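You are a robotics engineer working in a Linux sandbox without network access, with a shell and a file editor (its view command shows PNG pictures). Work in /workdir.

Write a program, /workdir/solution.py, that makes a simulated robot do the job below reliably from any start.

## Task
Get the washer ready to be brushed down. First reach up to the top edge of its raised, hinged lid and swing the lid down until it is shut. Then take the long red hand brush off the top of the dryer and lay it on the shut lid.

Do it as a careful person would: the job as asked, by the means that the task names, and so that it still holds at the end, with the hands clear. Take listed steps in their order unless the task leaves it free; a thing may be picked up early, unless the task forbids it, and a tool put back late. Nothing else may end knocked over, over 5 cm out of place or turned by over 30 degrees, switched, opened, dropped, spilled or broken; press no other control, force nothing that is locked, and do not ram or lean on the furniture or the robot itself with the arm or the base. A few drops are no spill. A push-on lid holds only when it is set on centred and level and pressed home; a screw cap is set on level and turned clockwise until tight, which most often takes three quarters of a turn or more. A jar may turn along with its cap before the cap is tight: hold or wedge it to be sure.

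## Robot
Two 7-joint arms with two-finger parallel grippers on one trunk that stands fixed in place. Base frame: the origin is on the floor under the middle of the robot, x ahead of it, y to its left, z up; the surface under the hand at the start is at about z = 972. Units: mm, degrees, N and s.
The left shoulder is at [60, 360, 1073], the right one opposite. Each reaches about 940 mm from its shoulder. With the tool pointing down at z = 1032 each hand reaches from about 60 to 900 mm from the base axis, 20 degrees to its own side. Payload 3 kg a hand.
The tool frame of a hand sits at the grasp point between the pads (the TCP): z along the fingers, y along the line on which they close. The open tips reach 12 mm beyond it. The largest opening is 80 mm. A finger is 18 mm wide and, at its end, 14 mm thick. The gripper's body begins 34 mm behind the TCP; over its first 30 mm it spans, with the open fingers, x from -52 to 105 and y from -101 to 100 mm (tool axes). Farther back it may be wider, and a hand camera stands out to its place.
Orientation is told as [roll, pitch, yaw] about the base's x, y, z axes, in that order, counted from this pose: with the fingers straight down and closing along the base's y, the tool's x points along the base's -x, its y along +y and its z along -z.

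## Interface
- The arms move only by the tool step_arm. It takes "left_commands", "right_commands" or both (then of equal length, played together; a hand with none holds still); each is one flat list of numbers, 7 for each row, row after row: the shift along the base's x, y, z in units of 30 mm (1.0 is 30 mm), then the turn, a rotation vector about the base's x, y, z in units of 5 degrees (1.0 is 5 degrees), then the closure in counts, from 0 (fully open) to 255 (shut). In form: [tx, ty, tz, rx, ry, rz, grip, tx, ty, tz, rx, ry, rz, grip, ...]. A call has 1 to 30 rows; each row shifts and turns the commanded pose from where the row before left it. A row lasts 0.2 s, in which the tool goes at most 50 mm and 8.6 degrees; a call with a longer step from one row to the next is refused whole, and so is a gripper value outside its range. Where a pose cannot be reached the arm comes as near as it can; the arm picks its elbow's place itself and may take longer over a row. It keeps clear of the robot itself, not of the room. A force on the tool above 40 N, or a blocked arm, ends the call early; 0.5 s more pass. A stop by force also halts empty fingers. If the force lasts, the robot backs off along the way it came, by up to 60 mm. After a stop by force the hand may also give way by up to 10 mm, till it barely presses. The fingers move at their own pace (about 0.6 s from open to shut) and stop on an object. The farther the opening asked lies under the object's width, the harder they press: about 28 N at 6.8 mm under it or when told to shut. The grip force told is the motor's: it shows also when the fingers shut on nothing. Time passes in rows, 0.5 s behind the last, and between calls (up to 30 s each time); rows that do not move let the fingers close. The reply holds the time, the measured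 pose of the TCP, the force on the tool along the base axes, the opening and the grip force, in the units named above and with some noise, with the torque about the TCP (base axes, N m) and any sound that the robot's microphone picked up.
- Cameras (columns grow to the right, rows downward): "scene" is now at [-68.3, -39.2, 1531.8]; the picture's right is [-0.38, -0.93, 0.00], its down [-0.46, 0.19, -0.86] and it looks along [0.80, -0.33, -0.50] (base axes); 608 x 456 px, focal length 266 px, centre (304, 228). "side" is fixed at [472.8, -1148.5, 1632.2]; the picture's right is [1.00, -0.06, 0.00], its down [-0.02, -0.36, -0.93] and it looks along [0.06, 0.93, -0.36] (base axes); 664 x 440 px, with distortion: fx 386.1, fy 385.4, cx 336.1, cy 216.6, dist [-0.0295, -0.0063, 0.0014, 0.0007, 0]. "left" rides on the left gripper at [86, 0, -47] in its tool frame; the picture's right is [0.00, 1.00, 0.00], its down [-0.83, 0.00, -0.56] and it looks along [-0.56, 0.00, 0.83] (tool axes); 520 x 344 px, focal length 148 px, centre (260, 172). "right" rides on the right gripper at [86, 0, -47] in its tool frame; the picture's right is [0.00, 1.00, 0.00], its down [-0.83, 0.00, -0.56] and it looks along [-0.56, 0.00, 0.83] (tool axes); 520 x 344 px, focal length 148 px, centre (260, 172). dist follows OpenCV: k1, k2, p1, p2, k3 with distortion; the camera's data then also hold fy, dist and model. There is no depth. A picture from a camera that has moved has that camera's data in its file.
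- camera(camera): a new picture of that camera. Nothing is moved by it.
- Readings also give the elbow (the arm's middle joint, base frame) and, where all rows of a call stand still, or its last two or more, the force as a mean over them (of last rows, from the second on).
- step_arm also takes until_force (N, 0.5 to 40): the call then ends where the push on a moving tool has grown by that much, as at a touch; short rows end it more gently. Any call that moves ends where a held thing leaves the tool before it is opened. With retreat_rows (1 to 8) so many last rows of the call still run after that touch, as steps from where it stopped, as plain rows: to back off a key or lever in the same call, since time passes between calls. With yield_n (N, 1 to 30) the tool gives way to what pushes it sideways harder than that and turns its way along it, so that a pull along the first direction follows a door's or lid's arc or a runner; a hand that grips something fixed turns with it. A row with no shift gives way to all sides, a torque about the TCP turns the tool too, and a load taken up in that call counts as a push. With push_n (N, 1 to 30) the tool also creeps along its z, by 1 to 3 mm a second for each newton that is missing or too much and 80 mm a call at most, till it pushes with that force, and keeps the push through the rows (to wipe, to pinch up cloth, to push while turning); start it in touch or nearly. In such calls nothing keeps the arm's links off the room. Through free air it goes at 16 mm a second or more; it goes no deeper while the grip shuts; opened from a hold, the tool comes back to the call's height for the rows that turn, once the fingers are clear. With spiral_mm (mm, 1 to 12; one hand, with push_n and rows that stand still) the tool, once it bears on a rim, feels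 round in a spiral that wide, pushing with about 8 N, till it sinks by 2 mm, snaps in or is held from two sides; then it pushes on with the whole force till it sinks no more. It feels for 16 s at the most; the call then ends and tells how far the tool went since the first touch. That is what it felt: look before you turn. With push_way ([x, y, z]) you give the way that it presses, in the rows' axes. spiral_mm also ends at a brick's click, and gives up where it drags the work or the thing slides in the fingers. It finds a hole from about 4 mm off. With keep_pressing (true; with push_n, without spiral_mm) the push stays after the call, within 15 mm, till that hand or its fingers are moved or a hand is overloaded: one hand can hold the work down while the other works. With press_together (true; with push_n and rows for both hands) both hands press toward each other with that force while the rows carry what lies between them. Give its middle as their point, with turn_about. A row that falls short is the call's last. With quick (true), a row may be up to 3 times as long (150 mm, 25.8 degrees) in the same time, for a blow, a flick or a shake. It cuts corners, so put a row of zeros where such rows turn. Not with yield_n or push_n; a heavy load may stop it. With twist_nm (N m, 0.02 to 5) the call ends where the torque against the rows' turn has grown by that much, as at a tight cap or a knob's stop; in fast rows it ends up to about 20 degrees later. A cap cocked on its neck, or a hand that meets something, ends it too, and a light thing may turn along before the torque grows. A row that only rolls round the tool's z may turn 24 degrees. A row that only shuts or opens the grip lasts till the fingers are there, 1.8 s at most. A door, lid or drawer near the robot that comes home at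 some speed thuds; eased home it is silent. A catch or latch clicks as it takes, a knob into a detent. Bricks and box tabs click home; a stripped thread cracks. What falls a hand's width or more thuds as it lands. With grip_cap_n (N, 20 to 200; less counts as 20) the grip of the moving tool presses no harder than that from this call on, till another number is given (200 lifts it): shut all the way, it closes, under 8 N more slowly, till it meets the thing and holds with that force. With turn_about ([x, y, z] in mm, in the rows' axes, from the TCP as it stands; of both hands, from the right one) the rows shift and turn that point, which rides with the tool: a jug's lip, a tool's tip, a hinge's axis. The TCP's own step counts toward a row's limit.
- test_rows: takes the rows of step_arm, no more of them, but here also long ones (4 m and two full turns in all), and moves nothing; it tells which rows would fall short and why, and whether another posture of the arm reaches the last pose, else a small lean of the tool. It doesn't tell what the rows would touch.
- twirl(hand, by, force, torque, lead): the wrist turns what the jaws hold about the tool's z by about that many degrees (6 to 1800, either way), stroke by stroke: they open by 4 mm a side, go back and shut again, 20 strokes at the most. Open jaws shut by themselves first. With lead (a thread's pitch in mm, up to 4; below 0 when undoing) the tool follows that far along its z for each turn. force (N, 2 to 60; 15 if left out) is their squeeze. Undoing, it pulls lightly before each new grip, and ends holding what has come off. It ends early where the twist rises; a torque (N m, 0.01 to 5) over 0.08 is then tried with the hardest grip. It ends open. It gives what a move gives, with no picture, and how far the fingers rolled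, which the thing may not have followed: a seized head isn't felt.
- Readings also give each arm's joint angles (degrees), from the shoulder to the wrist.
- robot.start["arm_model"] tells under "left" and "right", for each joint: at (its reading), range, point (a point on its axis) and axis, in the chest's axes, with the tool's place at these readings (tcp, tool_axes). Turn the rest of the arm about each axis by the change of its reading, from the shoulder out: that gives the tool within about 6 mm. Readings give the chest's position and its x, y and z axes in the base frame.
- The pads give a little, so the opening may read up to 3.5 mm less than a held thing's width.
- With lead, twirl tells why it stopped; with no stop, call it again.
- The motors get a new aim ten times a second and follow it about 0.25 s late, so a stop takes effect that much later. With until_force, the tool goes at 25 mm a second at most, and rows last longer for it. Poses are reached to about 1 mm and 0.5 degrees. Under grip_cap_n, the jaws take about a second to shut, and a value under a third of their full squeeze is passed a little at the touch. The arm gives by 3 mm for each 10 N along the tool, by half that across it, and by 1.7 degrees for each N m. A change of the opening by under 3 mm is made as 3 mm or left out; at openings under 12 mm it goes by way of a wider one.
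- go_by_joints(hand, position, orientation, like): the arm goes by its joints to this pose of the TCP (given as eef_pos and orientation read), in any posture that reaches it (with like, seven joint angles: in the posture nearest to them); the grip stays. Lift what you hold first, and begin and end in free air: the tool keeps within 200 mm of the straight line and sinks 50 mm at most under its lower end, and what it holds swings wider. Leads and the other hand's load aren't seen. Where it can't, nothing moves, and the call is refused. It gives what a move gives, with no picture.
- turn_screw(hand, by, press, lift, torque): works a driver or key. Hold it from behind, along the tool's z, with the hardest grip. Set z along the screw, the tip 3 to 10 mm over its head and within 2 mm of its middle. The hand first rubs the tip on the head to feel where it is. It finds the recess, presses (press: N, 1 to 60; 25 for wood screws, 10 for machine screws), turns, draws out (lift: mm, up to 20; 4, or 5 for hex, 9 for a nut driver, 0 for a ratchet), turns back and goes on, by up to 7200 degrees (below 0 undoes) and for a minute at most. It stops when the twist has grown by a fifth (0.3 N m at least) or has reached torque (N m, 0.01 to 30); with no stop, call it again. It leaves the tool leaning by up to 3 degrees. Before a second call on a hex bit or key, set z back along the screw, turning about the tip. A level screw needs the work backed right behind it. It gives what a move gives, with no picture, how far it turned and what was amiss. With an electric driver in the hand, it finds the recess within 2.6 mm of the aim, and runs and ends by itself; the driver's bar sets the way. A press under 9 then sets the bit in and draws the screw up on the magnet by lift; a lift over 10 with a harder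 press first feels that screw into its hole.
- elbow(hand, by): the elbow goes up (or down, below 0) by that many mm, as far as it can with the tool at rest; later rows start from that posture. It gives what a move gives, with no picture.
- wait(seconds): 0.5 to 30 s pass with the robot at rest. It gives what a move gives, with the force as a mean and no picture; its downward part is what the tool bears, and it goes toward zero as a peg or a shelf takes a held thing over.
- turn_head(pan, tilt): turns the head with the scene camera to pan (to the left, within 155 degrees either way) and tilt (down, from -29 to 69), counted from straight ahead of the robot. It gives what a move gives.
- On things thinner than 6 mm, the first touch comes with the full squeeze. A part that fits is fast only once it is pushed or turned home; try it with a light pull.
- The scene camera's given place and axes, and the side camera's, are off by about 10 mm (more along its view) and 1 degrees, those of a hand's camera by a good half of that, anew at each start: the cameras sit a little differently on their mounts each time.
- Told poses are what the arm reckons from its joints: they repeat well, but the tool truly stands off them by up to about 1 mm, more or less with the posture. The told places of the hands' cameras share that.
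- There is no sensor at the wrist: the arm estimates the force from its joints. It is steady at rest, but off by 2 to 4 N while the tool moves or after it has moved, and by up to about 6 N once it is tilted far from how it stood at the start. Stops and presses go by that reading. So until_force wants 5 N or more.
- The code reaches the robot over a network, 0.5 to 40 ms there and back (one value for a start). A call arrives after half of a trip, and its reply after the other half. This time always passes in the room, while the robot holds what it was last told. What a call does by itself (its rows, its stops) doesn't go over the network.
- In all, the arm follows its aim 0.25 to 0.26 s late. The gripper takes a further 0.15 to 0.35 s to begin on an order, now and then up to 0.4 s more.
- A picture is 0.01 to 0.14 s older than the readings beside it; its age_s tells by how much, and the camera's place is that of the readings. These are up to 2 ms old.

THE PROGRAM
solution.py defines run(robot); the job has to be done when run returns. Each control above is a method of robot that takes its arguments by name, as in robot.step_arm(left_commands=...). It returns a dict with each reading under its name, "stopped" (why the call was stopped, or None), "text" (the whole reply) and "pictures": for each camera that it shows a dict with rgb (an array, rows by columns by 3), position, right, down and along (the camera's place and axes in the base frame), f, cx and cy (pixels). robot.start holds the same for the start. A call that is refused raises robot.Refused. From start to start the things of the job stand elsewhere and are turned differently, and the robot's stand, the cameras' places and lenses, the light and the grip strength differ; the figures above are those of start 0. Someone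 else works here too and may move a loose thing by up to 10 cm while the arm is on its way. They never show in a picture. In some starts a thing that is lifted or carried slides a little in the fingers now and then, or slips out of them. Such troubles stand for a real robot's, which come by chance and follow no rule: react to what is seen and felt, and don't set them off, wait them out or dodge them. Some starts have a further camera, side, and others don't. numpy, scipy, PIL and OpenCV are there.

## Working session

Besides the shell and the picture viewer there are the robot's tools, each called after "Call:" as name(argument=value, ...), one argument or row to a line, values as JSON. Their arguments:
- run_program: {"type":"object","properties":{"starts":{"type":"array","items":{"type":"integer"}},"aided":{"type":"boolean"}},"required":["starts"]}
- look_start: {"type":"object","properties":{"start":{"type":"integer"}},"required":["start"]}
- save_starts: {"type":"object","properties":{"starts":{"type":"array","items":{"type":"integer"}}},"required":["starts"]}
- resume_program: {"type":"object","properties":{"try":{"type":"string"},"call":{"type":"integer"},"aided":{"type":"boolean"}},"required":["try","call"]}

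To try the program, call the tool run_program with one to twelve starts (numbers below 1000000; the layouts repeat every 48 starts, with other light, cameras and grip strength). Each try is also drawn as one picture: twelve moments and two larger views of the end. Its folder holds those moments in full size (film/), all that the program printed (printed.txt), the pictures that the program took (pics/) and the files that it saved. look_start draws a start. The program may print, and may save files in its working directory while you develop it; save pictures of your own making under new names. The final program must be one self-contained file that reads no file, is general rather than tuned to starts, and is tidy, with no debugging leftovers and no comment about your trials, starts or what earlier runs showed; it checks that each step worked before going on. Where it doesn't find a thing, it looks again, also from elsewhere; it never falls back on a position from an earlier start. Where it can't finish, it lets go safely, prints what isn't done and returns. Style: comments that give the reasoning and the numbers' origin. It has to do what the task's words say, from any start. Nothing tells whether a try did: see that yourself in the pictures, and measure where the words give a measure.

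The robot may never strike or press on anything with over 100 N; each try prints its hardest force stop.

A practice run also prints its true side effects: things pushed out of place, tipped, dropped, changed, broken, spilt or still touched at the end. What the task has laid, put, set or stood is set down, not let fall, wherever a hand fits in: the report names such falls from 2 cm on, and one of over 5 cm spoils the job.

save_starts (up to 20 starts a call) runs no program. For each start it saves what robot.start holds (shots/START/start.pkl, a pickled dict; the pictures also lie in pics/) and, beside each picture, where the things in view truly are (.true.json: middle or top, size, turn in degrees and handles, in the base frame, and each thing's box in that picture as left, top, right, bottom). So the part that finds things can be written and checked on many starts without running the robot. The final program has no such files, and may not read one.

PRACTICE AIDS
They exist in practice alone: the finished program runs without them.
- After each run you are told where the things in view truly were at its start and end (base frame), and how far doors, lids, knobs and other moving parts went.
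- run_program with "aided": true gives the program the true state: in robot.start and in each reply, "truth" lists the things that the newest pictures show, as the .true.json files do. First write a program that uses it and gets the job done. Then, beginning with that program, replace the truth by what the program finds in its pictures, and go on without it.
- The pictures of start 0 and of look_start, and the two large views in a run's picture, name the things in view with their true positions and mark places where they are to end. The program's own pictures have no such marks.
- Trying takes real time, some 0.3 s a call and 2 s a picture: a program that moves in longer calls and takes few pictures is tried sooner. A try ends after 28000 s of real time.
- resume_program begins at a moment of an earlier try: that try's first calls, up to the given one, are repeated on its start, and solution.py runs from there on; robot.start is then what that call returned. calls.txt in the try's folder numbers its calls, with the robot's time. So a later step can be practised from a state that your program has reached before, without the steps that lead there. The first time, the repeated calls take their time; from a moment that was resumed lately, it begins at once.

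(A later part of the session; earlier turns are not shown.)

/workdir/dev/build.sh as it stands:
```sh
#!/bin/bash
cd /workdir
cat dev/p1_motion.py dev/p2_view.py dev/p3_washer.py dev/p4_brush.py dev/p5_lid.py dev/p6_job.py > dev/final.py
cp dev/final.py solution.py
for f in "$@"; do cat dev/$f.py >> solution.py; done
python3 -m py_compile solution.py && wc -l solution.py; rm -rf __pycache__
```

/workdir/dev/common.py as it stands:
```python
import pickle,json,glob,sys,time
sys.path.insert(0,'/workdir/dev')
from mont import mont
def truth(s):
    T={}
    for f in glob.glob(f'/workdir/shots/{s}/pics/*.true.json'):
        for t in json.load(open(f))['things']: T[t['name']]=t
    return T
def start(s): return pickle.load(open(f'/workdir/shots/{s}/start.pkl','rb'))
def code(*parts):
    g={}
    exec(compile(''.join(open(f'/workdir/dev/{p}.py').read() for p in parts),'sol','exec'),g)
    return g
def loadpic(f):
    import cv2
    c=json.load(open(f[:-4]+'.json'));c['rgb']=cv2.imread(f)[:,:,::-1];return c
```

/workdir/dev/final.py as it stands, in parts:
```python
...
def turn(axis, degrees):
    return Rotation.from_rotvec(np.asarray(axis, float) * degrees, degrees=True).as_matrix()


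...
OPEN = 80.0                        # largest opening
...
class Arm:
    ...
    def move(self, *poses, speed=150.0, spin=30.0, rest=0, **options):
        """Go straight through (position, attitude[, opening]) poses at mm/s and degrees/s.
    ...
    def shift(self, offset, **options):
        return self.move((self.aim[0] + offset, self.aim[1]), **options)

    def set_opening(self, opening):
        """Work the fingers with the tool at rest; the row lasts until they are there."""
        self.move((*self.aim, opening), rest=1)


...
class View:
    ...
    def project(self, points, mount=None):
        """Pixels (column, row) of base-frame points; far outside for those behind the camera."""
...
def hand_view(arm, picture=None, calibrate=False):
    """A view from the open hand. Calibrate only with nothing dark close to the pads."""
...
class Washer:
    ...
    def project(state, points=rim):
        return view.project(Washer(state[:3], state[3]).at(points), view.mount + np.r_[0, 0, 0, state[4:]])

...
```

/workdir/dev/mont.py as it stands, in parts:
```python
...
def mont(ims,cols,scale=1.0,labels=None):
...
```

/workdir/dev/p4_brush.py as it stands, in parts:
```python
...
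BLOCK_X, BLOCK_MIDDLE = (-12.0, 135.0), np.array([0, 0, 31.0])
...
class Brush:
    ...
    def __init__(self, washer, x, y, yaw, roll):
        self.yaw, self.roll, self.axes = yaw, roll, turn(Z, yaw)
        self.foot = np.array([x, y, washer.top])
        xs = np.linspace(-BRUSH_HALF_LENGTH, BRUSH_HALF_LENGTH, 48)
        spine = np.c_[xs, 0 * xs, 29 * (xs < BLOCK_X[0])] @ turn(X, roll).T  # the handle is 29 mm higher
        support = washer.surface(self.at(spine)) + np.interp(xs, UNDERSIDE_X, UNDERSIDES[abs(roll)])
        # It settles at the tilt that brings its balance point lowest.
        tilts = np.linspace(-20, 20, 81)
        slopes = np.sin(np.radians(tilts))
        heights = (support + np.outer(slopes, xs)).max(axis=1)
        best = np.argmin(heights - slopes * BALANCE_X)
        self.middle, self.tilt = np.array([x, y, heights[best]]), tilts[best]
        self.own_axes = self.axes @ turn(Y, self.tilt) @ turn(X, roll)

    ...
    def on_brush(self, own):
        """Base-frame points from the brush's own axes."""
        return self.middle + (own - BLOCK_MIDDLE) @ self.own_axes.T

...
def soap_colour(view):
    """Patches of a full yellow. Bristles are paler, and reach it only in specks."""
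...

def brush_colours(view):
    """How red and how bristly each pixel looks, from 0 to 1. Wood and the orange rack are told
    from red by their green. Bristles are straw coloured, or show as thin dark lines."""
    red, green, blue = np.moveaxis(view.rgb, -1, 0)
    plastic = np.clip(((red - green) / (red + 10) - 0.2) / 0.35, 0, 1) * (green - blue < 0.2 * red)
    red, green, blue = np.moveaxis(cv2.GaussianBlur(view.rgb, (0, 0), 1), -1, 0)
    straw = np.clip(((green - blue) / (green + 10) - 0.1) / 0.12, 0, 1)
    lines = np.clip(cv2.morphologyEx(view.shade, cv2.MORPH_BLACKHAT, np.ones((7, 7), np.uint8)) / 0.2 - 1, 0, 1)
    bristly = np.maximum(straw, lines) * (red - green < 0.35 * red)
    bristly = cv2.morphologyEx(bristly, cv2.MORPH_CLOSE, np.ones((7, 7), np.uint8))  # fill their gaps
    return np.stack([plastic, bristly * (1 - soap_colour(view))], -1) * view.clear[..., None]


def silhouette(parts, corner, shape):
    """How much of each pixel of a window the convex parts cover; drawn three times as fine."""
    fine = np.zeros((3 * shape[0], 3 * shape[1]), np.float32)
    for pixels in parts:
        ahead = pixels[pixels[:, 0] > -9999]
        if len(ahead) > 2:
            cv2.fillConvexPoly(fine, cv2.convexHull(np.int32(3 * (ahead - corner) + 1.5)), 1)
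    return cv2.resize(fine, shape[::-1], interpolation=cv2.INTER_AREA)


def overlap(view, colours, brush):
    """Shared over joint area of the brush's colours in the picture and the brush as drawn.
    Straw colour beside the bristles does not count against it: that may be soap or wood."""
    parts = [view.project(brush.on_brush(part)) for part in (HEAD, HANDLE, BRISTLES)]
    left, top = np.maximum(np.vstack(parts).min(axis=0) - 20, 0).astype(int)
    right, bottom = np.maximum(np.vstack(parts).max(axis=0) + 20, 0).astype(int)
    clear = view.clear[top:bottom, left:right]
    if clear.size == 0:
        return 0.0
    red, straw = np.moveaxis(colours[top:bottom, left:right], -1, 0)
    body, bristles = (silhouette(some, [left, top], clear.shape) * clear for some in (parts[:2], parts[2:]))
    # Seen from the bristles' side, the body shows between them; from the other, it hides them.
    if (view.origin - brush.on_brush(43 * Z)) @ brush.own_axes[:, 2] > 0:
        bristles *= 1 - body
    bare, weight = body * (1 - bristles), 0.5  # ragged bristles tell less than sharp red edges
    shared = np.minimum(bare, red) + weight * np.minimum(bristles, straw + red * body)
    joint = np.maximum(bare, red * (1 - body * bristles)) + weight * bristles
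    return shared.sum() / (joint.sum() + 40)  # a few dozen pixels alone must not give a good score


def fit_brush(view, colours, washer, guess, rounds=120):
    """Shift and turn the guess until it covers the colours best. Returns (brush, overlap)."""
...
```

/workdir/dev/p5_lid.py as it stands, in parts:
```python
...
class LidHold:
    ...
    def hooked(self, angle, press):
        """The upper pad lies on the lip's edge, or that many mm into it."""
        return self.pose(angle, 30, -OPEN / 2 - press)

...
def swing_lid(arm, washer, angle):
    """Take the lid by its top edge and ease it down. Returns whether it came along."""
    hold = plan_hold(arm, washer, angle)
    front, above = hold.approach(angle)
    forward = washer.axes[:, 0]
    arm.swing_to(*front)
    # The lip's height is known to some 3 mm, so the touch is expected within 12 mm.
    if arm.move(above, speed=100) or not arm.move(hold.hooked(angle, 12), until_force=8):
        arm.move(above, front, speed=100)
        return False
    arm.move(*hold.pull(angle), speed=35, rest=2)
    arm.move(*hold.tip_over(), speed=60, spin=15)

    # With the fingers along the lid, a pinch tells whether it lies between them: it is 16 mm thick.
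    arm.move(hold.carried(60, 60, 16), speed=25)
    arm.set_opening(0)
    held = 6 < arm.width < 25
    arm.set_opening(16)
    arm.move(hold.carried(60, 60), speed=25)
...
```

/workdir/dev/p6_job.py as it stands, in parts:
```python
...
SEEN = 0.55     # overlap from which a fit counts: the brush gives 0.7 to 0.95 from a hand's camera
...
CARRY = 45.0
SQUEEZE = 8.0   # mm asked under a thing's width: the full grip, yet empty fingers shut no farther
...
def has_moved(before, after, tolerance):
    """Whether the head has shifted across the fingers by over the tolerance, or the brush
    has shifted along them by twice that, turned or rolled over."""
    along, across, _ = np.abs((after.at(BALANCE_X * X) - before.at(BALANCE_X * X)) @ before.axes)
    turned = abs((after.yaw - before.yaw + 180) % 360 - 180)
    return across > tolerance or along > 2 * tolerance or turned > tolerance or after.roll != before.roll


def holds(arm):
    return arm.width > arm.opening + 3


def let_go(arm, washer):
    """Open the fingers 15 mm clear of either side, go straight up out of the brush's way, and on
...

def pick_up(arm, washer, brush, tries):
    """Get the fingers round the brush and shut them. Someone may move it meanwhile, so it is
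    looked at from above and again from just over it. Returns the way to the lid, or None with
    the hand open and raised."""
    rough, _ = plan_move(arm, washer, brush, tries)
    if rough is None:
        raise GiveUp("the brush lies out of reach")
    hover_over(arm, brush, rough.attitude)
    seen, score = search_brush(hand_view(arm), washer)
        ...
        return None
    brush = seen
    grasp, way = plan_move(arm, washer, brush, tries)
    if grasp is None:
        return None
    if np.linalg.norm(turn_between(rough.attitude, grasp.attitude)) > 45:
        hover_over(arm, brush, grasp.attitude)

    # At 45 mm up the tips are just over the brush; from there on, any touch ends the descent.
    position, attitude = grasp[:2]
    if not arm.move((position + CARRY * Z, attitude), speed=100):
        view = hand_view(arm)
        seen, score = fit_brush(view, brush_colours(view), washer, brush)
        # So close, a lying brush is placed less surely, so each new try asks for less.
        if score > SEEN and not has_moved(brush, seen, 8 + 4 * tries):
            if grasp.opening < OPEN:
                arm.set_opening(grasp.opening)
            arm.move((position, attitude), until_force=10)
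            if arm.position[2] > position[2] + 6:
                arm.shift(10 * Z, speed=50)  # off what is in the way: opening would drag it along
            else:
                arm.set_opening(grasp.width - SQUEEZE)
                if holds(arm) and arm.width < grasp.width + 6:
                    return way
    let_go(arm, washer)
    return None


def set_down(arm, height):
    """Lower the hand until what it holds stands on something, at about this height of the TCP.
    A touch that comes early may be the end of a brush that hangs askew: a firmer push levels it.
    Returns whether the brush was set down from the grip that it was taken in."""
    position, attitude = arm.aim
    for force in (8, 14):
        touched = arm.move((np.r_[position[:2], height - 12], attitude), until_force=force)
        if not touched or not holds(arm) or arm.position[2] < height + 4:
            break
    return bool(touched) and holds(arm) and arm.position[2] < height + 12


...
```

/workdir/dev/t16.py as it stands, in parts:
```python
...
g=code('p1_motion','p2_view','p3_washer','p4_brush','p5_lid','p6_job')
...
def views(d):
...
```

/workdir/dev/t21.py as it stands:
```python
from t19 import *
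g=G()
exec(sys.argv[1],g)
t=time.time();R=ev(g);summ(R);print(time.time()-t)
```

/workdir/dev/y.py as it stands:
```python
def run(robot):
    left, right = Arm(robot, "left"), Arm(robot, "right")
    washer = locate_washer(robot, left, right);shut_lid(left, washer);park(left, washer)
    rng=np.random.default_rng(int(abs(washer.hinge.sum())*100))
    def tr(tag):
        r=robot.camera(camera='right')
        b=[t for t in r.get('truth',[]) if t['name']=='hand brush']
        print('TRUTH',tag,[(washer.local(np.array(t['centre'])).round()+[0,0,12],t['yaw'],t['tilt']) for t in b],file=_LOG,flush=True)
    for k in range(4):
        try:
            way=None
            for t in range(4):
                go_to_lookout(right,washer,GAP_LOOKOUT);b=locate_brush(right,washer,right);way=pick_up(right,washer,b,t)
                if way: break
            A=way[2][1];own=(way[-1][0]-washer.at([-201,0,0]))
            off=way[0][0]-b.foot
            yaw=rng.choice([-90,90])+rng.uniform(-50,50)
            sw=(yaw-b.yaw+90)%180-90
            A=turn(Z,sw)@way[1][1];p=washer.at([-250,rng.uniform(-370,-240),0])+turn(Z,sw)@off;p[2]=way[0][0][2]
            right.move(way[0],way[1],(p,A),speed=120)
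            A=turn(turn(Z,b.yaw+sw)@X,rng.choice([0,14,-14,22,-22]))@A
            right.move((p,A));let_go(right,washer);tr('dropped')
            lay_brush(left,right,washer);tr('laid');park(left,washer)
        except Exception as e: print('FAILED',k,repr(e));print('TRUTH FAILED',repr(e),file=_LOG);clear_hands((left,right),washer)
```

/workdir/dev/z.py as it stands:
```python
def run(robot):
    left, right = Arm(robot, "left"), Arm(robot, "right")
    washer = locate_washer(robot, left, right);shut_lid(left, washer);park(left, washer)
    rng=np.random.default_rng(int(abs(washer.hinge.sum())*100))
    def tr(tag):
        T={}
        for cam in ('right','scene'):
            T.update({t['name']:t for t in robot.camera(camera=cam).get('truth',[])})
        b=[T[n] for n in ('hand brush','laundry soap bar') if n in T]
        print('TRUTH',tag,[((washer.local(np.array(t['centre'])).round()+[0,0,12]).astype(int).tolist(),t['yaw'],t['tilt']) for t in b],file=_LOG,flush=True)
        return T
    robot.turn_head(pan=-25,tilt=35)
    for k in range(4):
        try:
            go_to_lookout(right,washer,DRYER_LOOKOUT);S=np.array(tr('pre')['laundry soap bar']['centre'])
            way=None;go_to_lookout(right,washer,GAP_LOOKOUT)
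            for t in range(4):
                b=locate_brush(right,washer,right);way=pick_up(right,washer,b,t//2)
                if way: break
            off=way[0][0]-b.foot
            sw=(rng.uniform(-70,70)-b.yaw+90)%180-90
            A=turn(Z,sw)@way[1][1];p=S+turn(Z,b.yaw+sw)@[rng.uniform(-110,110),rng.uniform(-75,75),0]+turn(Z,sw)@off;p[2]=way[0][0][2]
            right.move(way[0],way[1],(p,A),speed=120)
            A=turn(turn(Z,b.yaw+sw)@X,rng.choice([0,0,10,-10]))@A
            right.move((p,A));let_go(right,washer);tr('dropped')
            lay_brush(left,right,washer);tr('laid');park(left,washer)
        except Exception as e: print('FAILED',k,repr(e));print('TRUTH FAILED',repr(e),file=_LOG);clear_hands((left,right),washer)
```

View /workdir/dev/m1.png

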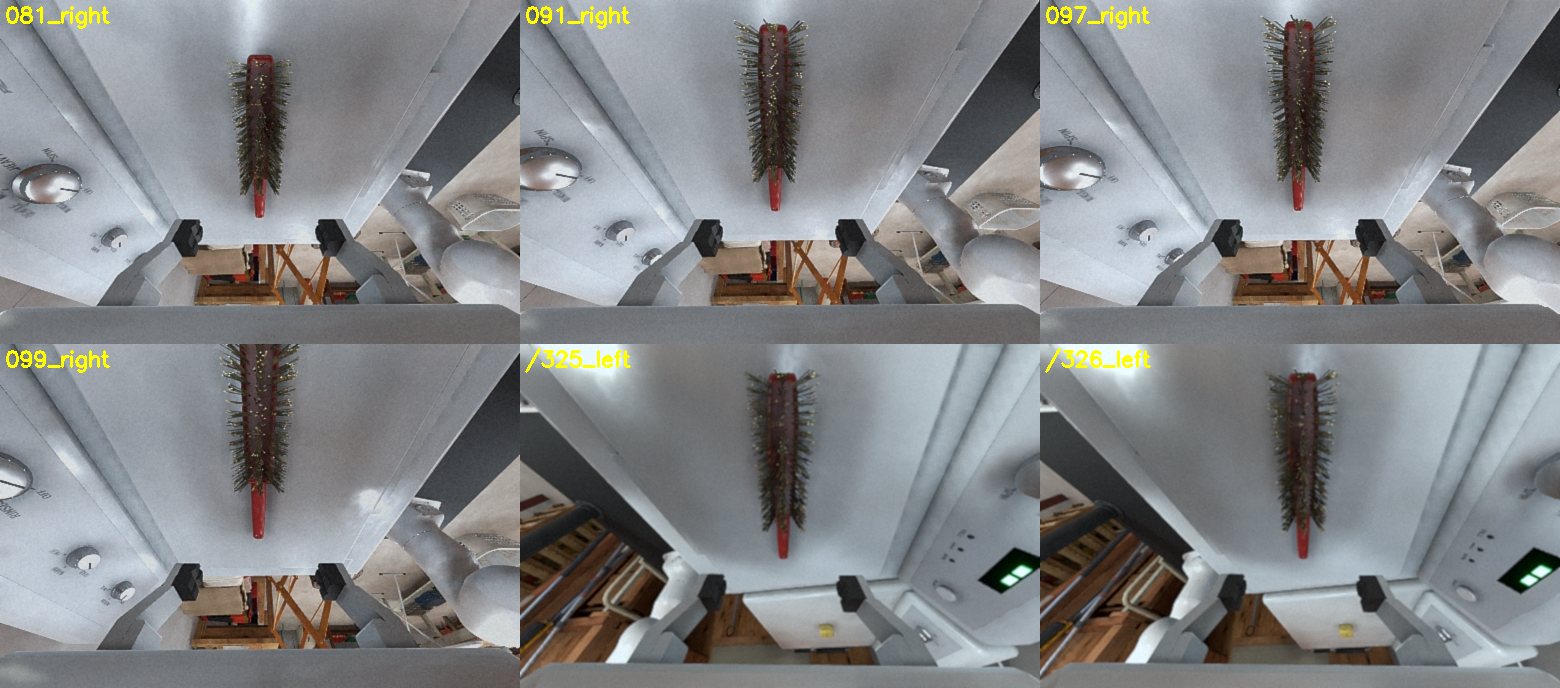

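Call:
resume_program(
  try="031_start30",
  call=8,
  aided=true,
)

```text
start 30: the program ran to its end; ended at 16 s after 2 calls; force stops 0; side effects: washer lid is still touched; picture: runs/032_start30/film.png
truly, at the start (base frame, mm): washer lid middle [796.0, 49.0, 1189.0], turned to 92.0 degrees (shut 0.0, open 104.0); hand brush middle [469.0, -601.0, 1011.0], turned 44.0 degrees; washer start button middle [862.0, -190.0, 1056.0], slid to -0.0 (shut 0.0, open 5.0); dryer heat dial middle [904.0, -456.0, 1058.0], turned to 0.0 degrees (shut 0.0, open 120.0); laundry soap bar middle [638.0, -650.0, 987.0], turned -90.0 degrees
truly, at the end (base frame, mm): washer lid middle [792.0, 49.0, 1189.0], turned to 90.9 degrees (shut 0.0, open 104.0); hand brush middle [469.0, -601.0, 1011.0], turned 44.0 degrees; laundry soap bar middle [638.0, -650.0, 987.0], turned -90.0 degrees; washer start button middle [862.0, -190.0, 1056.0], slid to -0.0 (shut 0.0, open 5.0)
truly, parts that move: washer lid turns from 0 (shut) to 104 (open) degrees: 92 at the start, 90.9 to 92 on the way, 90.9 at the end; washer start button slides from 0 (shut) to 5 (open) mm: -0 at the start, -0 to -0 on the way, -0 at the end; dryer heat dial turns from 0 (shut) to 120 (open) degrees: 0 at the start, 0 to 0 on the way, 0 at the end
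clock: 16.2
left_eef_pos: [786.8, 136.7, 1349.9]
left_orientation: [59.9, 0.0, -90.1]
left_contact_force: [1.1, 1.2, -0.9]
left_moment: [-0.14, 0.04, 0.12]
left_grip_width: 80.0
left_gripper_force: 0.1
left_joint angles: [17.6, 12.5, 0.4, 85.0, -34.3, 28.2, -49.8]
left_elbow: [202.1, 314.0, 1364.1]
right_eef_pos: [484.5, -590.9, 1273.8]
right_orientation: [0.1, 0.0, 0.0]
right_contact_force: [-0.4
[{'name': 'washer lid', 'centre': [792.0, 49.0, 1189.0], 'handles': [[798.0, 50.0, 1396.0]], 'moves': 'turns', 'axis': [0.0, 1.0, 0.0], 'pivot': [788.0, 50.0, 984.0], 'now': 90.9, 'shut_open': [0.0, 104.0]}]
[{'name': 'washer lid', 'centre': [792.0, 49.0, 1189.0], 'handles': [[798.0, 50.0, 1396.0]], 'moves': 'turns', 'axis': [0.0, 1.0, 0.0], 'pivot': [788.0, 50.0, 984.0], 'now': 90.9, 'shut_open': [0.0, 104.0]}]
```

```bash
cd /workdir/dev; python3 - <<'EOF'
s=open('p4_brush.py').read()
a=s.index('def brush_colours');b=s.index('def silhouette')
s=s[:a]+'''def brush_colours(view):
    """How red and how bristly each pixel looks, from 0 to 1. Wood and the orange rack are told
    from red by their green. Bristles are straw coloured or show as thin dark lines, and between
    them the head's shaded underside is a dull red."""
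    red, green, blue = np.moveaxis(view.rgb, -1, 0)
    plastic = np.clip(((red - green) / (red + 10) - 0.2) / 0.35, 0, 1) * (green - blue < 0.2 * red)
    red, green, blue = np.moveaxis(cv2.GaussianBlur(view.rgb, (0, 0), 1), -1, 0)
    straw = np.clip(((green - blue) / (green + 10) - 0.1) / 0.12, 0, 1)
    lines = np.clip(cv2.morphologyEx(view.shade, cv2.MORPH_BLACKHAT, np.ones((7, 7), np.uint8)) / 0.2 - 1, 0, 1)
    dull = np.clip(((red - green) / (red + 10) - 0.06) / 0.08, 0, 1) * (red < 0.6 * np.median(red))
    bristly = np.max([straw, lines, dull], axis=0) * (red - green < 0.35 * red)
    bristly = cv2.morphologyEx(bristly, cv2.MORPH_CLOSE, np.ones((7, 7), np.uint8))  # fill their gaps
    return np.stack([plastic, bristly * (1 - soap_colour(view))], -1) * view.clear[..., None]


'''+s[b:]
open('p4_brush.py','w').write(s)
EOF
cat > t23.py <<'EOF'
from t16 import *
ims=[];names=[]
for f,v,W,a in views(sys.argv[1]):
    if f[-13:-10] not in sys.argv[2:]: continue
    b,sc=g['search_brush'](v,W);im=cv2.imread(f);c=g['brush_colours'](v);c=np.uint8(255*np.dstack([0*c[...,0],c[...,1],c[...,0]]))
    print(f[-13:],b.foot.round(),round(b.yaw),b.roll,round(sc,2),v.rgb[90:100,245:255].mean((0,1)),np.median(v.rgb[...,0]))
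    for part,col in((g['BRISTLES'],(255,255,0)),(g['HEAD'],(255,255,255)),(g['HANDLE'],(255,255,255))):
        cv2.polylines(c,[cv2.convexHull(np.int32(v.project(b.on_brush(part))))],True,col,1)
    ims+=[c];names+=[f[-13:-10]+' %.2f'%sc]
cv2.imwrite('/workdir/dev/m1.png',mont(ims,3,1,names))
EOF
python3 t23.py 031_start24 081 089 091 097 099 104
```

```text
081_right.png [590.  72. 974.] -91 180 0.78 [53.73846  40.496704 35.142944] 140.68736
089_right.png [583.  58. 974.] -90 180 0.7 [58.919083 53.09569  49.0327  ] 159.826
091_right.png [589.  88. 974.] -91 180 0.77 [75.34081 64.005   54.49456] 138.76422
097_right.png [590.  79. 974.] -91 180 0.76 [59.780838 42.394066 39.022682] 142.62851
099_right.png [589.  53. 974.] -91 180 0.88 [60.249786 41.086327 35.814125] 135.025
104_right.png [590.  78. 974.] -91 180 0.76 [59.58072  41.21179  37.643528] 137.652
```

View /workdir/dev/m1.png

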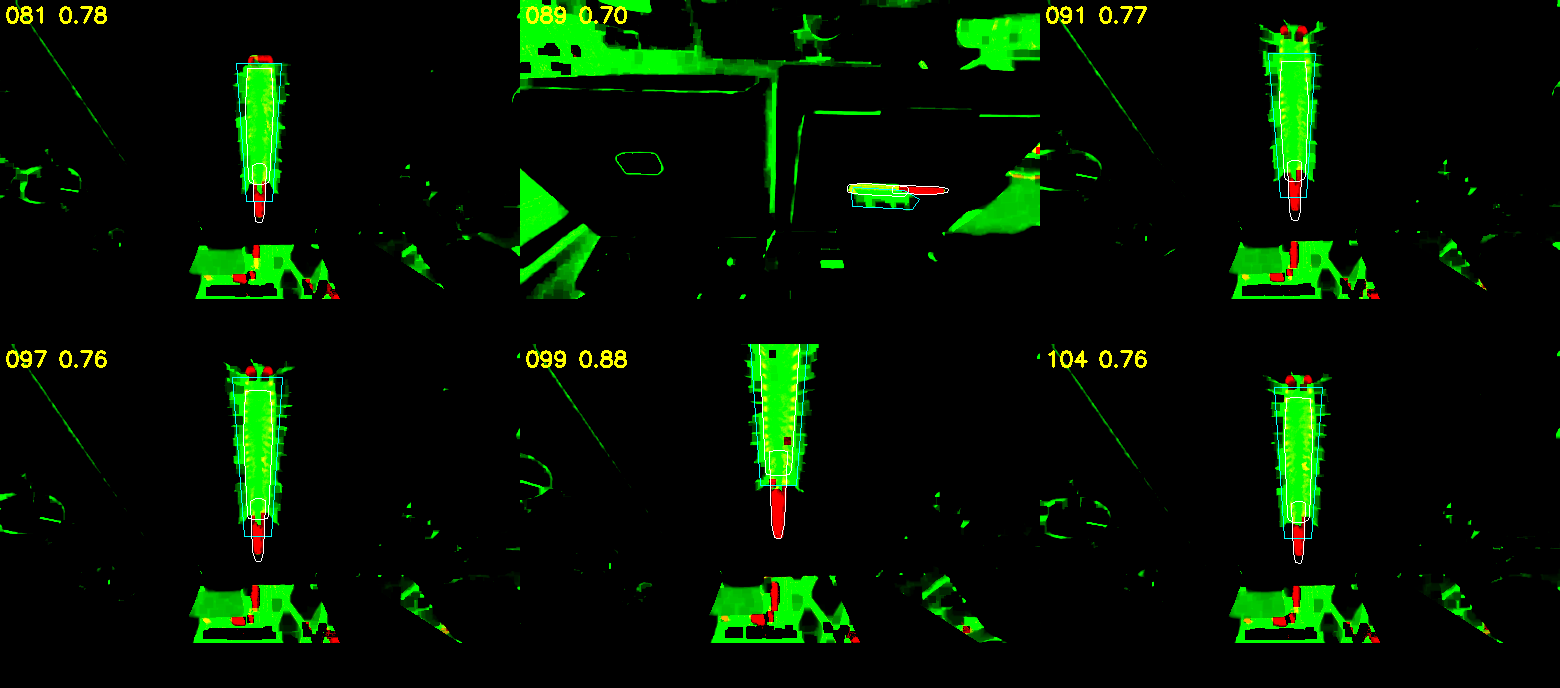

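```bash
cd /workdir/dev; python3 - <<'EOF'
def sub(f,*pairs):
    s=open(f).read()
    for a,b in pairs:
        assert s.count(a)==1,(f,a,s.count(a))
        s=s.replace(a,b)
    open(f,'w').write(s)
sub('p4_brush.py',("""    bare, weight = body * (1 - bristles), 0.5  # ragged bristles tell less than sharp red edges
""","""    bare = body * (1 - bristles)
    # Ragged bristles tell less than sharp red edges: they count half, and never for much more in all.
    weight = min(0.5, (bare.sum() + 100) / (bristles.sum() + 1))
"""))
sub('p5_lid.py',("""    # The lip's height is known to some 3 mm, so the touch is expected within 12 mm.
    if arm.move(above, speed=100) or not arm.move(hold.hooked(angle, 12), until_force=8):
        arm.move(above, front, speed=100)
        return False
""","""    if arm.move(above, speed=100):
        arm.move(front, speed=100)
        return False
    # The lip's height is known to some 3 mm, so within 12 mm the finger either bears on it or
    # has begun to draw the lid forward, which takes too little force to be felt.
    arm.move(hold.hooked(angle, 12), until_force=8)
"""))
EOF
python3 t23.py 031_start24 081 089 091 097 099 104; python3 t21.py pass; sed -n 173,215p ../runs/031_start27/log.txt | cut -c1-230
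```

```text
081_right.png [589.  59. 974.] -91 180 0.71 [53.73846  40.496704 35.142944] 140.68736
089_right.png [583.  58. 974.] -90 180 0.7 [58.919083 53.09569  49.0327  ] 159.826
091_right.png [589.  53. 974.] -91 180 0.71 [75.34081 64.005   54.49456] 138.76422
097_right.png [589.  56. 974.] -91 180 0.71 [59.780838 42.394066 39.022682] 142.62851
099_right.png [589.  57. 974.] -91 180 0.85 [60.249786 41.086327 35.814125] 135.025
104_right.png [589.  55. 974.] -91 180 0.7 [59.58072  41.21179  37.643528] 137.652
look 0 n 16 ok 16 score min/10/med [0.7  0.82 0.85] err mean [ 1.4 -0.6  1.2  0.2] rms [3.  2.3 1.4 0.6] max [5. 5. 2. 1.]
look 90 n 26 ok 26 score min/10/med [0.62 0.71 0.79] err mean [1.9 0.4 1.4 0.6] rms [9.2 3.  2.2 1.9] max [39.  6.  9.  9.]
look 180 n 16 ok 16 score min/10/med [0.71 0.74 0.8 ] err mean [-1.  -2.1 -1.7 -0.3] rms [7.7 5.  7.5 2. ] max [26. 14. 21.  5.]
hover 90 n 42 ok 42 score min/10/med [0.83 0.84 0.88] err mean [-0.9  0.2 -0.4  0. ] rms [1.6 1.6 6.8 0.4] max [ 4.  5. 30.  1.]
hover 180 n 26 ok 26 score min/10/med [0.66 0.71 0.8 ] err mean [0.4 1.1 0.2 0. ] rms [3.6 2.4 4.2 0.9] max [ 7.  9. 20.  4.]
close 90 n 85 ok 85 score min/10/med [0.7  0.79 0.88] err mean [-1.2  0.2  0.6  0. ] rms [3.4 1.7 3.6 0.8] max [13. 11. 30.  4.]
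close 180 n 33 ok 33 score min/10/med [0.46 0.61 0.86] err mean [-1.3  1.   0.1 -0.1] rms [7.6 1.7 3.9 1.2] max [26.  4. 20.  5.]
   ('1:29', 'close', 180, np.int64(1)) 0.86 (array([-26.,   2.,  -4.]), 1, 180)
   ('1:31', 'hover', 180, np.int64(2)) 0.72 (array([ -4.,   9., -20.]), 4, 180)
   ('22:2', 'look', -90, np.int64(1)) 0.87 (array([ 4., 11.,  1.]), 0, -90)
   ('24:9', 'close', 180, np.int64(2)) 0.56 (array([12.,  2., -1.]), 0, 180)
   ('24:12', 'look', 180, np.int64(2)) 0.8 (array([-5., -7.,  1.]), 0, 180)
   ('24:19', 'close', 180, np.int64(2)) 0.58 (array([11.,  1.,  1.]), 0, 180)
   ('24:23', 'look', 180, np.int64(2)) 0.79 (array([ 26., -14., -21.]), 3, 180)
   ('24:26', 'hover', 180, np.int64(1)) 0.88 (array([-21.,   0.,   3.]), -2, 180)
   ('24:29', 'close', 180, np.int64(2)) 0.46 (array([ 6.,  1., -1.]), -1, 180)
   ('26:30', 'hover', -90, np.int64(1)) 0.79 (array([30., -2.,  8.]), 3, -90)
   ('30:26', 'look', 90, np.int64(2)) 0.71 (array([16., -5.,  9.]), 9, 90)
   ('30:27', 'look', 90, np.int64(2)) 0.62 (array([39.,  3.,  2.]), 2, 90)
   ('30:31', 'hover', 90, np.int64(1)) 0.9 (array([ 11.,  -8., -30.]), 0, 90)
   ('30:35', 'close', 90, np.int64(2)) 0.7 (array([-13., -11., -30.]), -4, 90)
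   ('31:23', 'look', 180, np.int64(2)) 0.86 (array([-4.,  7.,  2.]), -1, 180)
106.4095549583435
TRUTH dropped [([-265, -601, 48], -14.0, 90), ([-232, -656, 15], -90.0, 0)]
search_brush -> (B([ 621.3 -338.8  971.9],-12.2,90) , 0.78) [0.6s]
plan_move -> (([ 574.1 -358.2  989.9], [  0.   0. -12.], [  0.   0. -12.], 22, 52), (([ 574.1 -358.2 1034.9], [  0.   0. -12.]), ([ 574.1 -358.2 1034.9], [  0.   0. -12.]), ([ 574.1 -358.2 1034.9], [  0.   0. -72.]), ([ 580.4  221
  232.2 right swing_to [ 601.6 -334.5 1152. ] err[-0.2  0.   0.1] F[1.3, -1.6, -0.6] w80.0 q[  5  -3  -2 110   0  73  15]  
search_brush -> (B([ 616.2 -344.4  971.9],-12.5,90) , 0.80) [0.5s]
plan_move -> (([ 568.9 -363.6  989.9], [  0.   0. -12.], [  0.   0. -12.], 22, 52), (([ 568.9 -363.6 1034.9], [  0.   0. -12.]), ([ 568.9 -363.6 1034.9], [  0.   0. -12.]), ([ 568.9 -363.6 1034.9], [  0.   0. -72.]), ([ 580.5  221
  234.9 right move [ 569.2 -363.9 1035.1] err[ 0.3 -0.3  0.2] F[2.4, -1.3, -0.6] w80.0 q[  3  -4  -4 129   0  55  12]  
fit_brush -> (B([ 617.5 -334.9  971.9],-11.0,90) , 0.63) [0.1s]
  235.9 right move [ 569.4 -363.7 1035.6] err[ 0.5 -0.1  0.7] F[2.4, -1.6, -0.3] w80.0 q[  3  -4  -4 129   0  55  12]  
  238.2 right move [ 568.6 -363.7 1152.4] err[-0.3 -0.1  0.5] F[2.4, -3.2, -1.2] w80.0 q[  3  -9  -4 117  -1  72  13]  
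search_brush -> (B([ 626.  -339.8  971.9],-12.1,90) , 0.77) [0.5s]
plan_move -> (([ 578.9 -359.4  989.9], [  0.   0. -12.], [  0.   0. -12.], 22, 52), (([ 578.9 -359.4 1034.9], [  0.   0. -12.]), ([ 578.9 -359.4 1034.9], [  0.   0. -12.]), ([ 578.9 -359.4 1034.9], [  0.   0. -72.]), ([ 580.3  221
  239.9 right swing_to [ 606.4 -334.9 1152.3] err[-0.1  0.7  0.4] F[0.8, -2.4, -0.2] w80.0 q[  5  -3  -2 110   0  73  15]  
search_brush -> (B([ 615.9 -343.7  971.9],-12.3,90) , 0.80) [0.5s]
plan_move -> (([ 568.7 -363.2  989.9], [  0.   0. -12.], [  0.   0. -12.], 22, 52), (([ 568.7 -363.2 1034.9], [  0.   0. -12.]), ([ 568.7 -363.2 1034.9], [  0.   0. -12.]), ([ 568.7 -363.2 1034.9], [  0.   0. -72.]), ([ 580.4  221
  242.6 right move [ 568.5 -362.9 1035.8] err[-0.2  0.3  0.9] F[1.6, -1.0, 0.9] w80.0 q[  3  -4  -3 129   0  55  12]  
fit_brush -> (B([ 617.3 -334.1  971.9],-11.2,90) , 0.64) [0.1s]
  243.6 right move [ 568.6 -362.9 1035.8] err[-0.1  0.3  0.9] F[1.6, -1.1, 0.8] w80.0 q[  3  -4  -3 129   0  55  12]  
  245.9 right move [ 567.9 -363.  1152.4] err[-0.8  0.2  0.5] F[3.0, -1.6, -0.7] w80.0 q[  3 -10  -3 117   0  72  12]  
search_brush -> (B([ 621.1 -339.2  971.9],-12.0,90) , 0.78) [0.5s]
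plan_move -> (([ 558.4 -355.5  989.9], [  0.   0. -12.], [  0.   0. -12.], 22, 52), (([ 558.4 -355.5 1034.9], [  0.   0. -12.]), ([ 558.4 -355.5 1034.9], [  0.   0. -12.]), ([ 558.4 -355.5 1034.9], [ 0.  0. 63.]), ([ 641.8  146.1 
  247.7 right swing_to [ 601.6 -334.2 1152.2] err[0.  0.8 0.3] F[1.4, -1.0, -0.8] w80.0 q[  4  -3  -2 110   0  73  15]  
search_brush -> (B([ 615.4 -344.8  971.9],-12.4,90) , 0.80) [0.5s]
plan_move -> (([ 552.5 -360.6  989.9], [  0.   0. -12.], [  0.   0. -12.], 22, 52), (([ 552.5 -360.6 1034.9], [  0.   0. -12.]), ([ 552.5 -360.6 1034.9], [  0.   0. -12.]), ([ 552.5 -360.6 1034.9], [ 0.  0. 63.]), ([ 641.3  146.1 
  250.3 right move [ 552.5 -360.7 1035.2] err[-0.  -0.1  0.3] F[1.4, -1.2, -0.1] w80.0 q[  3  -7  -3 132   0  55  12]  
fit_brush -> (B([ 626.9 -334.9  971.9],-10.7,90) , 0.66) [0.1s]
  251.4 right move [ 552.6 -360.6 1035.2] err[0.1 0.  0.3] F[1.4, -1.3, -0.3] w80.0 q[  3  -7  -3 132   0  55  12]  
  253.7 right move [ 552.2 -360.4 1152.4] err[-0.3  0.2  0.5] F[1.3, -1.7, -1.3] w80.0 q[  3 -12  -3 120  -1  72  13]  
search_brush -> (B([ 626.1 -339.9  971.9],-12.2,90) , 0.78) [0.4s]
plan_move -> (([ 563.2 -355.9  989.9], [  0.   0. -12.], [  0.   0. -12.], 22, 52), (([ 563.2 -355.9 1034.9], [  0.   0. -12.]), ([ 563.2 -355.9 1034.9], [  0.   0. -12.]), ([ 563.2 -355.9 1034.9], [ 0.  0. 63.]), ([ 641.5  146.1 
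  255.4 right swing_to [ 606.4 -335.4 1152.6] err[-0.1  0.2  0.7] F[1.9, 0.4, 0.2] w80.0 q[  4  -3  -1 109   0  73  15]  
search_brush -> (B([ 616.2 -344.3  971.9],-12.4,90) , 0.80) [0.4s]
plan_move -> (([ 553.4 -360.1  989.9], [  0.   0. -12.], [  0.   0. -12.], 22, 52), (([ 553.4 -360.1 1034.9], [  0.   0. -12.]), ([ 553.4 -360.1 1034.9], [  0.   0. -12.]), ([ 553.4 -360.1 1034.9], [ 0.  0. 63.]), ([ 641.3  146.1 
  257.9 right move [ 553.6 -360.2 1035. ] err[ 0.2 -0.1  0.1] F[2.5, -0.2, 1.1] w80.0 q[  2  -7  -2 132   0  55  12]  
fit_brush -> (B([ 625.3 -335.3  971.9],-11.1,90) , 0.65) [0.1s]
  259.3 right move [ 553.7 -360.1 1035.1] err[0.3 0.  0.2] F[2.7, -0.2, 1.2] w52.0 q[  2  -7  -2 132   0  55  12]  
  261.7 right move [ 553.1 -359.6  991.7] err[-0.3  0.5  1.8] F[1.8, -1.9, 3.5] w52.0 q[  2  -3  -2 135   0  48  12]  
  263.0 right move [ 553.1 -359.6  991.5] err[-0.3  0.5  1.6] F[2.4, -1.8, 3.0] w14.0 q[  2  -3  -2 135   0  48  12]  
  264.5 right move [ 552.9 -359.8  991.7] err[-0.5  0.3  1.8] F[2.7, -1.7, 2.1] w44.0 q[  2  -3  -2 135   0  48  13]  
  267.2 right move [ 552.9 -360.  1152.2] err[-0.5  0.1  0.3] F[2.2, -1.3, -0.9] w80.0 q[  2 -12  -2 120   0  72  13]  
search_brush -> (B([ 625.6 -340.1  971.9],-12.0,90) , 0.78) [0.4s]
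plan_move -> (([ 562.9 -356.4  989.9], [  0.   0. -12.], [  0.   0. -12.], 22, 52), (([ 562.9 -356.4 1034.9], [  0.   0. -12.]), ([ 562.9 -356.4 1034.9], [  0.   0. -12.]), ([ 562.9 -356.4 1034.9], [ 0.  0. 63.]), ([ 641.8  146.1 
  269.7 right swing_to [ 605.7 -336.7 1152.2] err[-0.4 -0.8  0.3] F[1.5, -1.3, -0.7] w80.0 q[  3  -3  -1 110   0  73  15]  
```

```bash
cd /workdir/dev; python3 - <<'EOF'
def sub(f,*pairs):
    s=open(f).read()
    for a,b in pairs:
        assert s.count(a)==1,(f,a,s.count(a))
        s=s.replace(a,b)
    open(f,'w').write(s)
sub('p4_brush.py',("""        spine = np.c_[xs, 0 * xs, 29 * (xs < BLOCK_X[0])] @ turn(X, roll).T  # the handle is 29 mm higher
""","""        # Its weight lies along the handle and the head, 29 and 18 mm over the block's middle.
        spine = np.c_[xs, 0 * xs, np.where(xs < BLOCK_X[0], 29, 18)] @ turn(X, roll).T
"""))
s=open('p6_job.py').read()
a=s.index('    # At 45 mm up the tips');b=s.index('def set_down')
s=s[:a]+'''    # At 45 mm up the tips are just over the brush; from there on, any touch ends the descent.
    # So close, a lying brush is not always made out: after failed tries, that touch is the guard.
    position, attitude = grasp[:2]
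    if not arm.move((position + CARRY * Z, attitude), speed=100) and (tries > 0 or still_there(arm, washer, brush)):
        if grasp.opening < OPEN:
            arm.set_opening(grasp.opening)
        arm.move((position, attitude), until_force=10)
        if arm.position[2] > position[2] + 6:
            arm.shift(10 * Z, speed=50)  # off what is in the way: opening would drag it along
        else:
            arm.set_opening(grasp.width - SQUEEZE)
            if holds(arm) and arm.width < grasp.width + 6:
                return way
    let_go(arm, washer)
    return None


'''+s[b:]
s=s.replace('''def pick_up(''','''def still_there(arm, washer, brush):
    view = hand_view(arm)
    seen, score = fit_brush(view, brush_colours(view), washer, brush)
    return score > SEEN and not has_moved(brush, seen, 8)


def pick_up(''')
open('p6_job.py','w').write(s)
EOF
python3 t21.py pass; cd ..; sed -i 's/for t in range(4):/for t in range(8):/' dev/z.py dev/y.py; sed -i 's/pick_up(right,washer,b,t)/pick_up(right,washer,b,t\/\/2)/' dev/y.py; dev/build.sh dbg z
```

```text
look 0 n 16 ok 16 score min/10/med [0.7  0.82 0.85] err mean [ 1.4 -0.6  1.2  0.2] rms [3.  2.3 1.4 0.6] max [5. 5. 2. 1.]
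look 90 n 26 ok 26 score min/10/med [0.66 0.72 0.79] err mean [2.3 0.7 0.  0.5] rms [12.2  3.2  6.2  1.7] max [57.  8. 30.  8.]
look 180 n 16 ok 16 score min/10/med [0.71 0.74 0.8 ] err mean [-1.  -2.1 -1.7 -0.3] rms [7.7 5.  7.5 2. ] max [26. 14. 21.  5.]
hover 90 n 42 ok 42 score min/10/med [0.83 0.84 0.88] err mean [-0.9  0.2 -0.4 -0. ] rms [1.6 1.6 6.8 0.4] max [ 4.  4. 30.  1.]
hover 180 n 26 ok 26 score min/10/med [0.66 0.71 0.8 ] err mean [0.4 1.1 0.2 0. ] rms [3.6 2.4 4.2 0.9] max [ 7.  9. 20.  4.]
close 90 n 85 ok 85 score min/10/med [0.59 0.79 0.88] err mean [-0.6  0.1 -1.1  0.1] rms [4.1 2.5 8.2 1. ] max [16. 17. 30.  6.]
close 180 n 33 ok 33 score min/10/med [0.46 0.61 0.86] err mean [-1.3  1.   0.1 -0.1] rms [7.6 1.7 3.9 1.2] max [26.  4. 20.  5.]
   ('1:29', 'close', 180, np.int64(1)) 0.86 (array([-26.,   2.,  -4.]), 1, 180)
   ('1:31', 'hover', 180, np.int64(2)) 0.72 (array([ -4.,   9., -20.]), 4, 180)
   ('22:2', 'look', -90, np.int64(1)) 0.87 (array([ 4., 11.,  1.]), 0, -90)
   ('24:9', 'close', 180, np.int64(2)) 0.56 (array([12.,  2., -1.]), 0, 180)
   ('24:12', 'look', 180, np.int64(2)) 0.8 (array([-5., -7.,  1.]), 0, 180)
   ('24:19', 'close', 180, np.int64(2)) 0.58 (array([11.,  1.,  1.]), 0, 180)
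   ('24:23', 'look', 180, np.int64(2)) 0.79 (array([ 26., -14., -21.]), 3, 180)
   ('24:26', 'hover', 180, np.int64(1)) 0.88 (array([-21.,   0.,   3.]), -2, 180)
   ('24:29', 'close', 180, np.int64(2)) 0.46 (array([ 6.,  1., -1.]), -1, 180)
   ('26:30', 'hover', -90, np.int64(1)) 0.8 (array([30., -2.,  6.]), 3, -90)
   ('30:26', 'look', 90, np.int64(2)) 0.73 (array([16., -2.,  5.]), 8, 90)
   ('30:27', 'look', 90, np.int64(2)) 0.81 (array([ 57.,   8., -30.]), 1, 90)
   ('30:30', 'close', 90, np.int64(1)) 0.79 (array([  7., -17., -30.]), 1, 90)
   ('30:31', 'hover', 90, np.int64(1)) 0.9 (array([ 11.,  -8., -30.]), 0, 90)
   ('30:32', 'close', 90, np.int64(1)) 0.59 (array([ 16.,  -1., -30.]), 6, 90)
   ('30:35', 'close', 90, np.int64(2)) 0.7 (array([-12., -11., -30.]), -4, 90)
   ('31:23', 'look', 180, np.int64(2)) 0.86 (array([-4.,  7.,  2.]), -1, 180)
104.39658546447754
1106 solution.py
```

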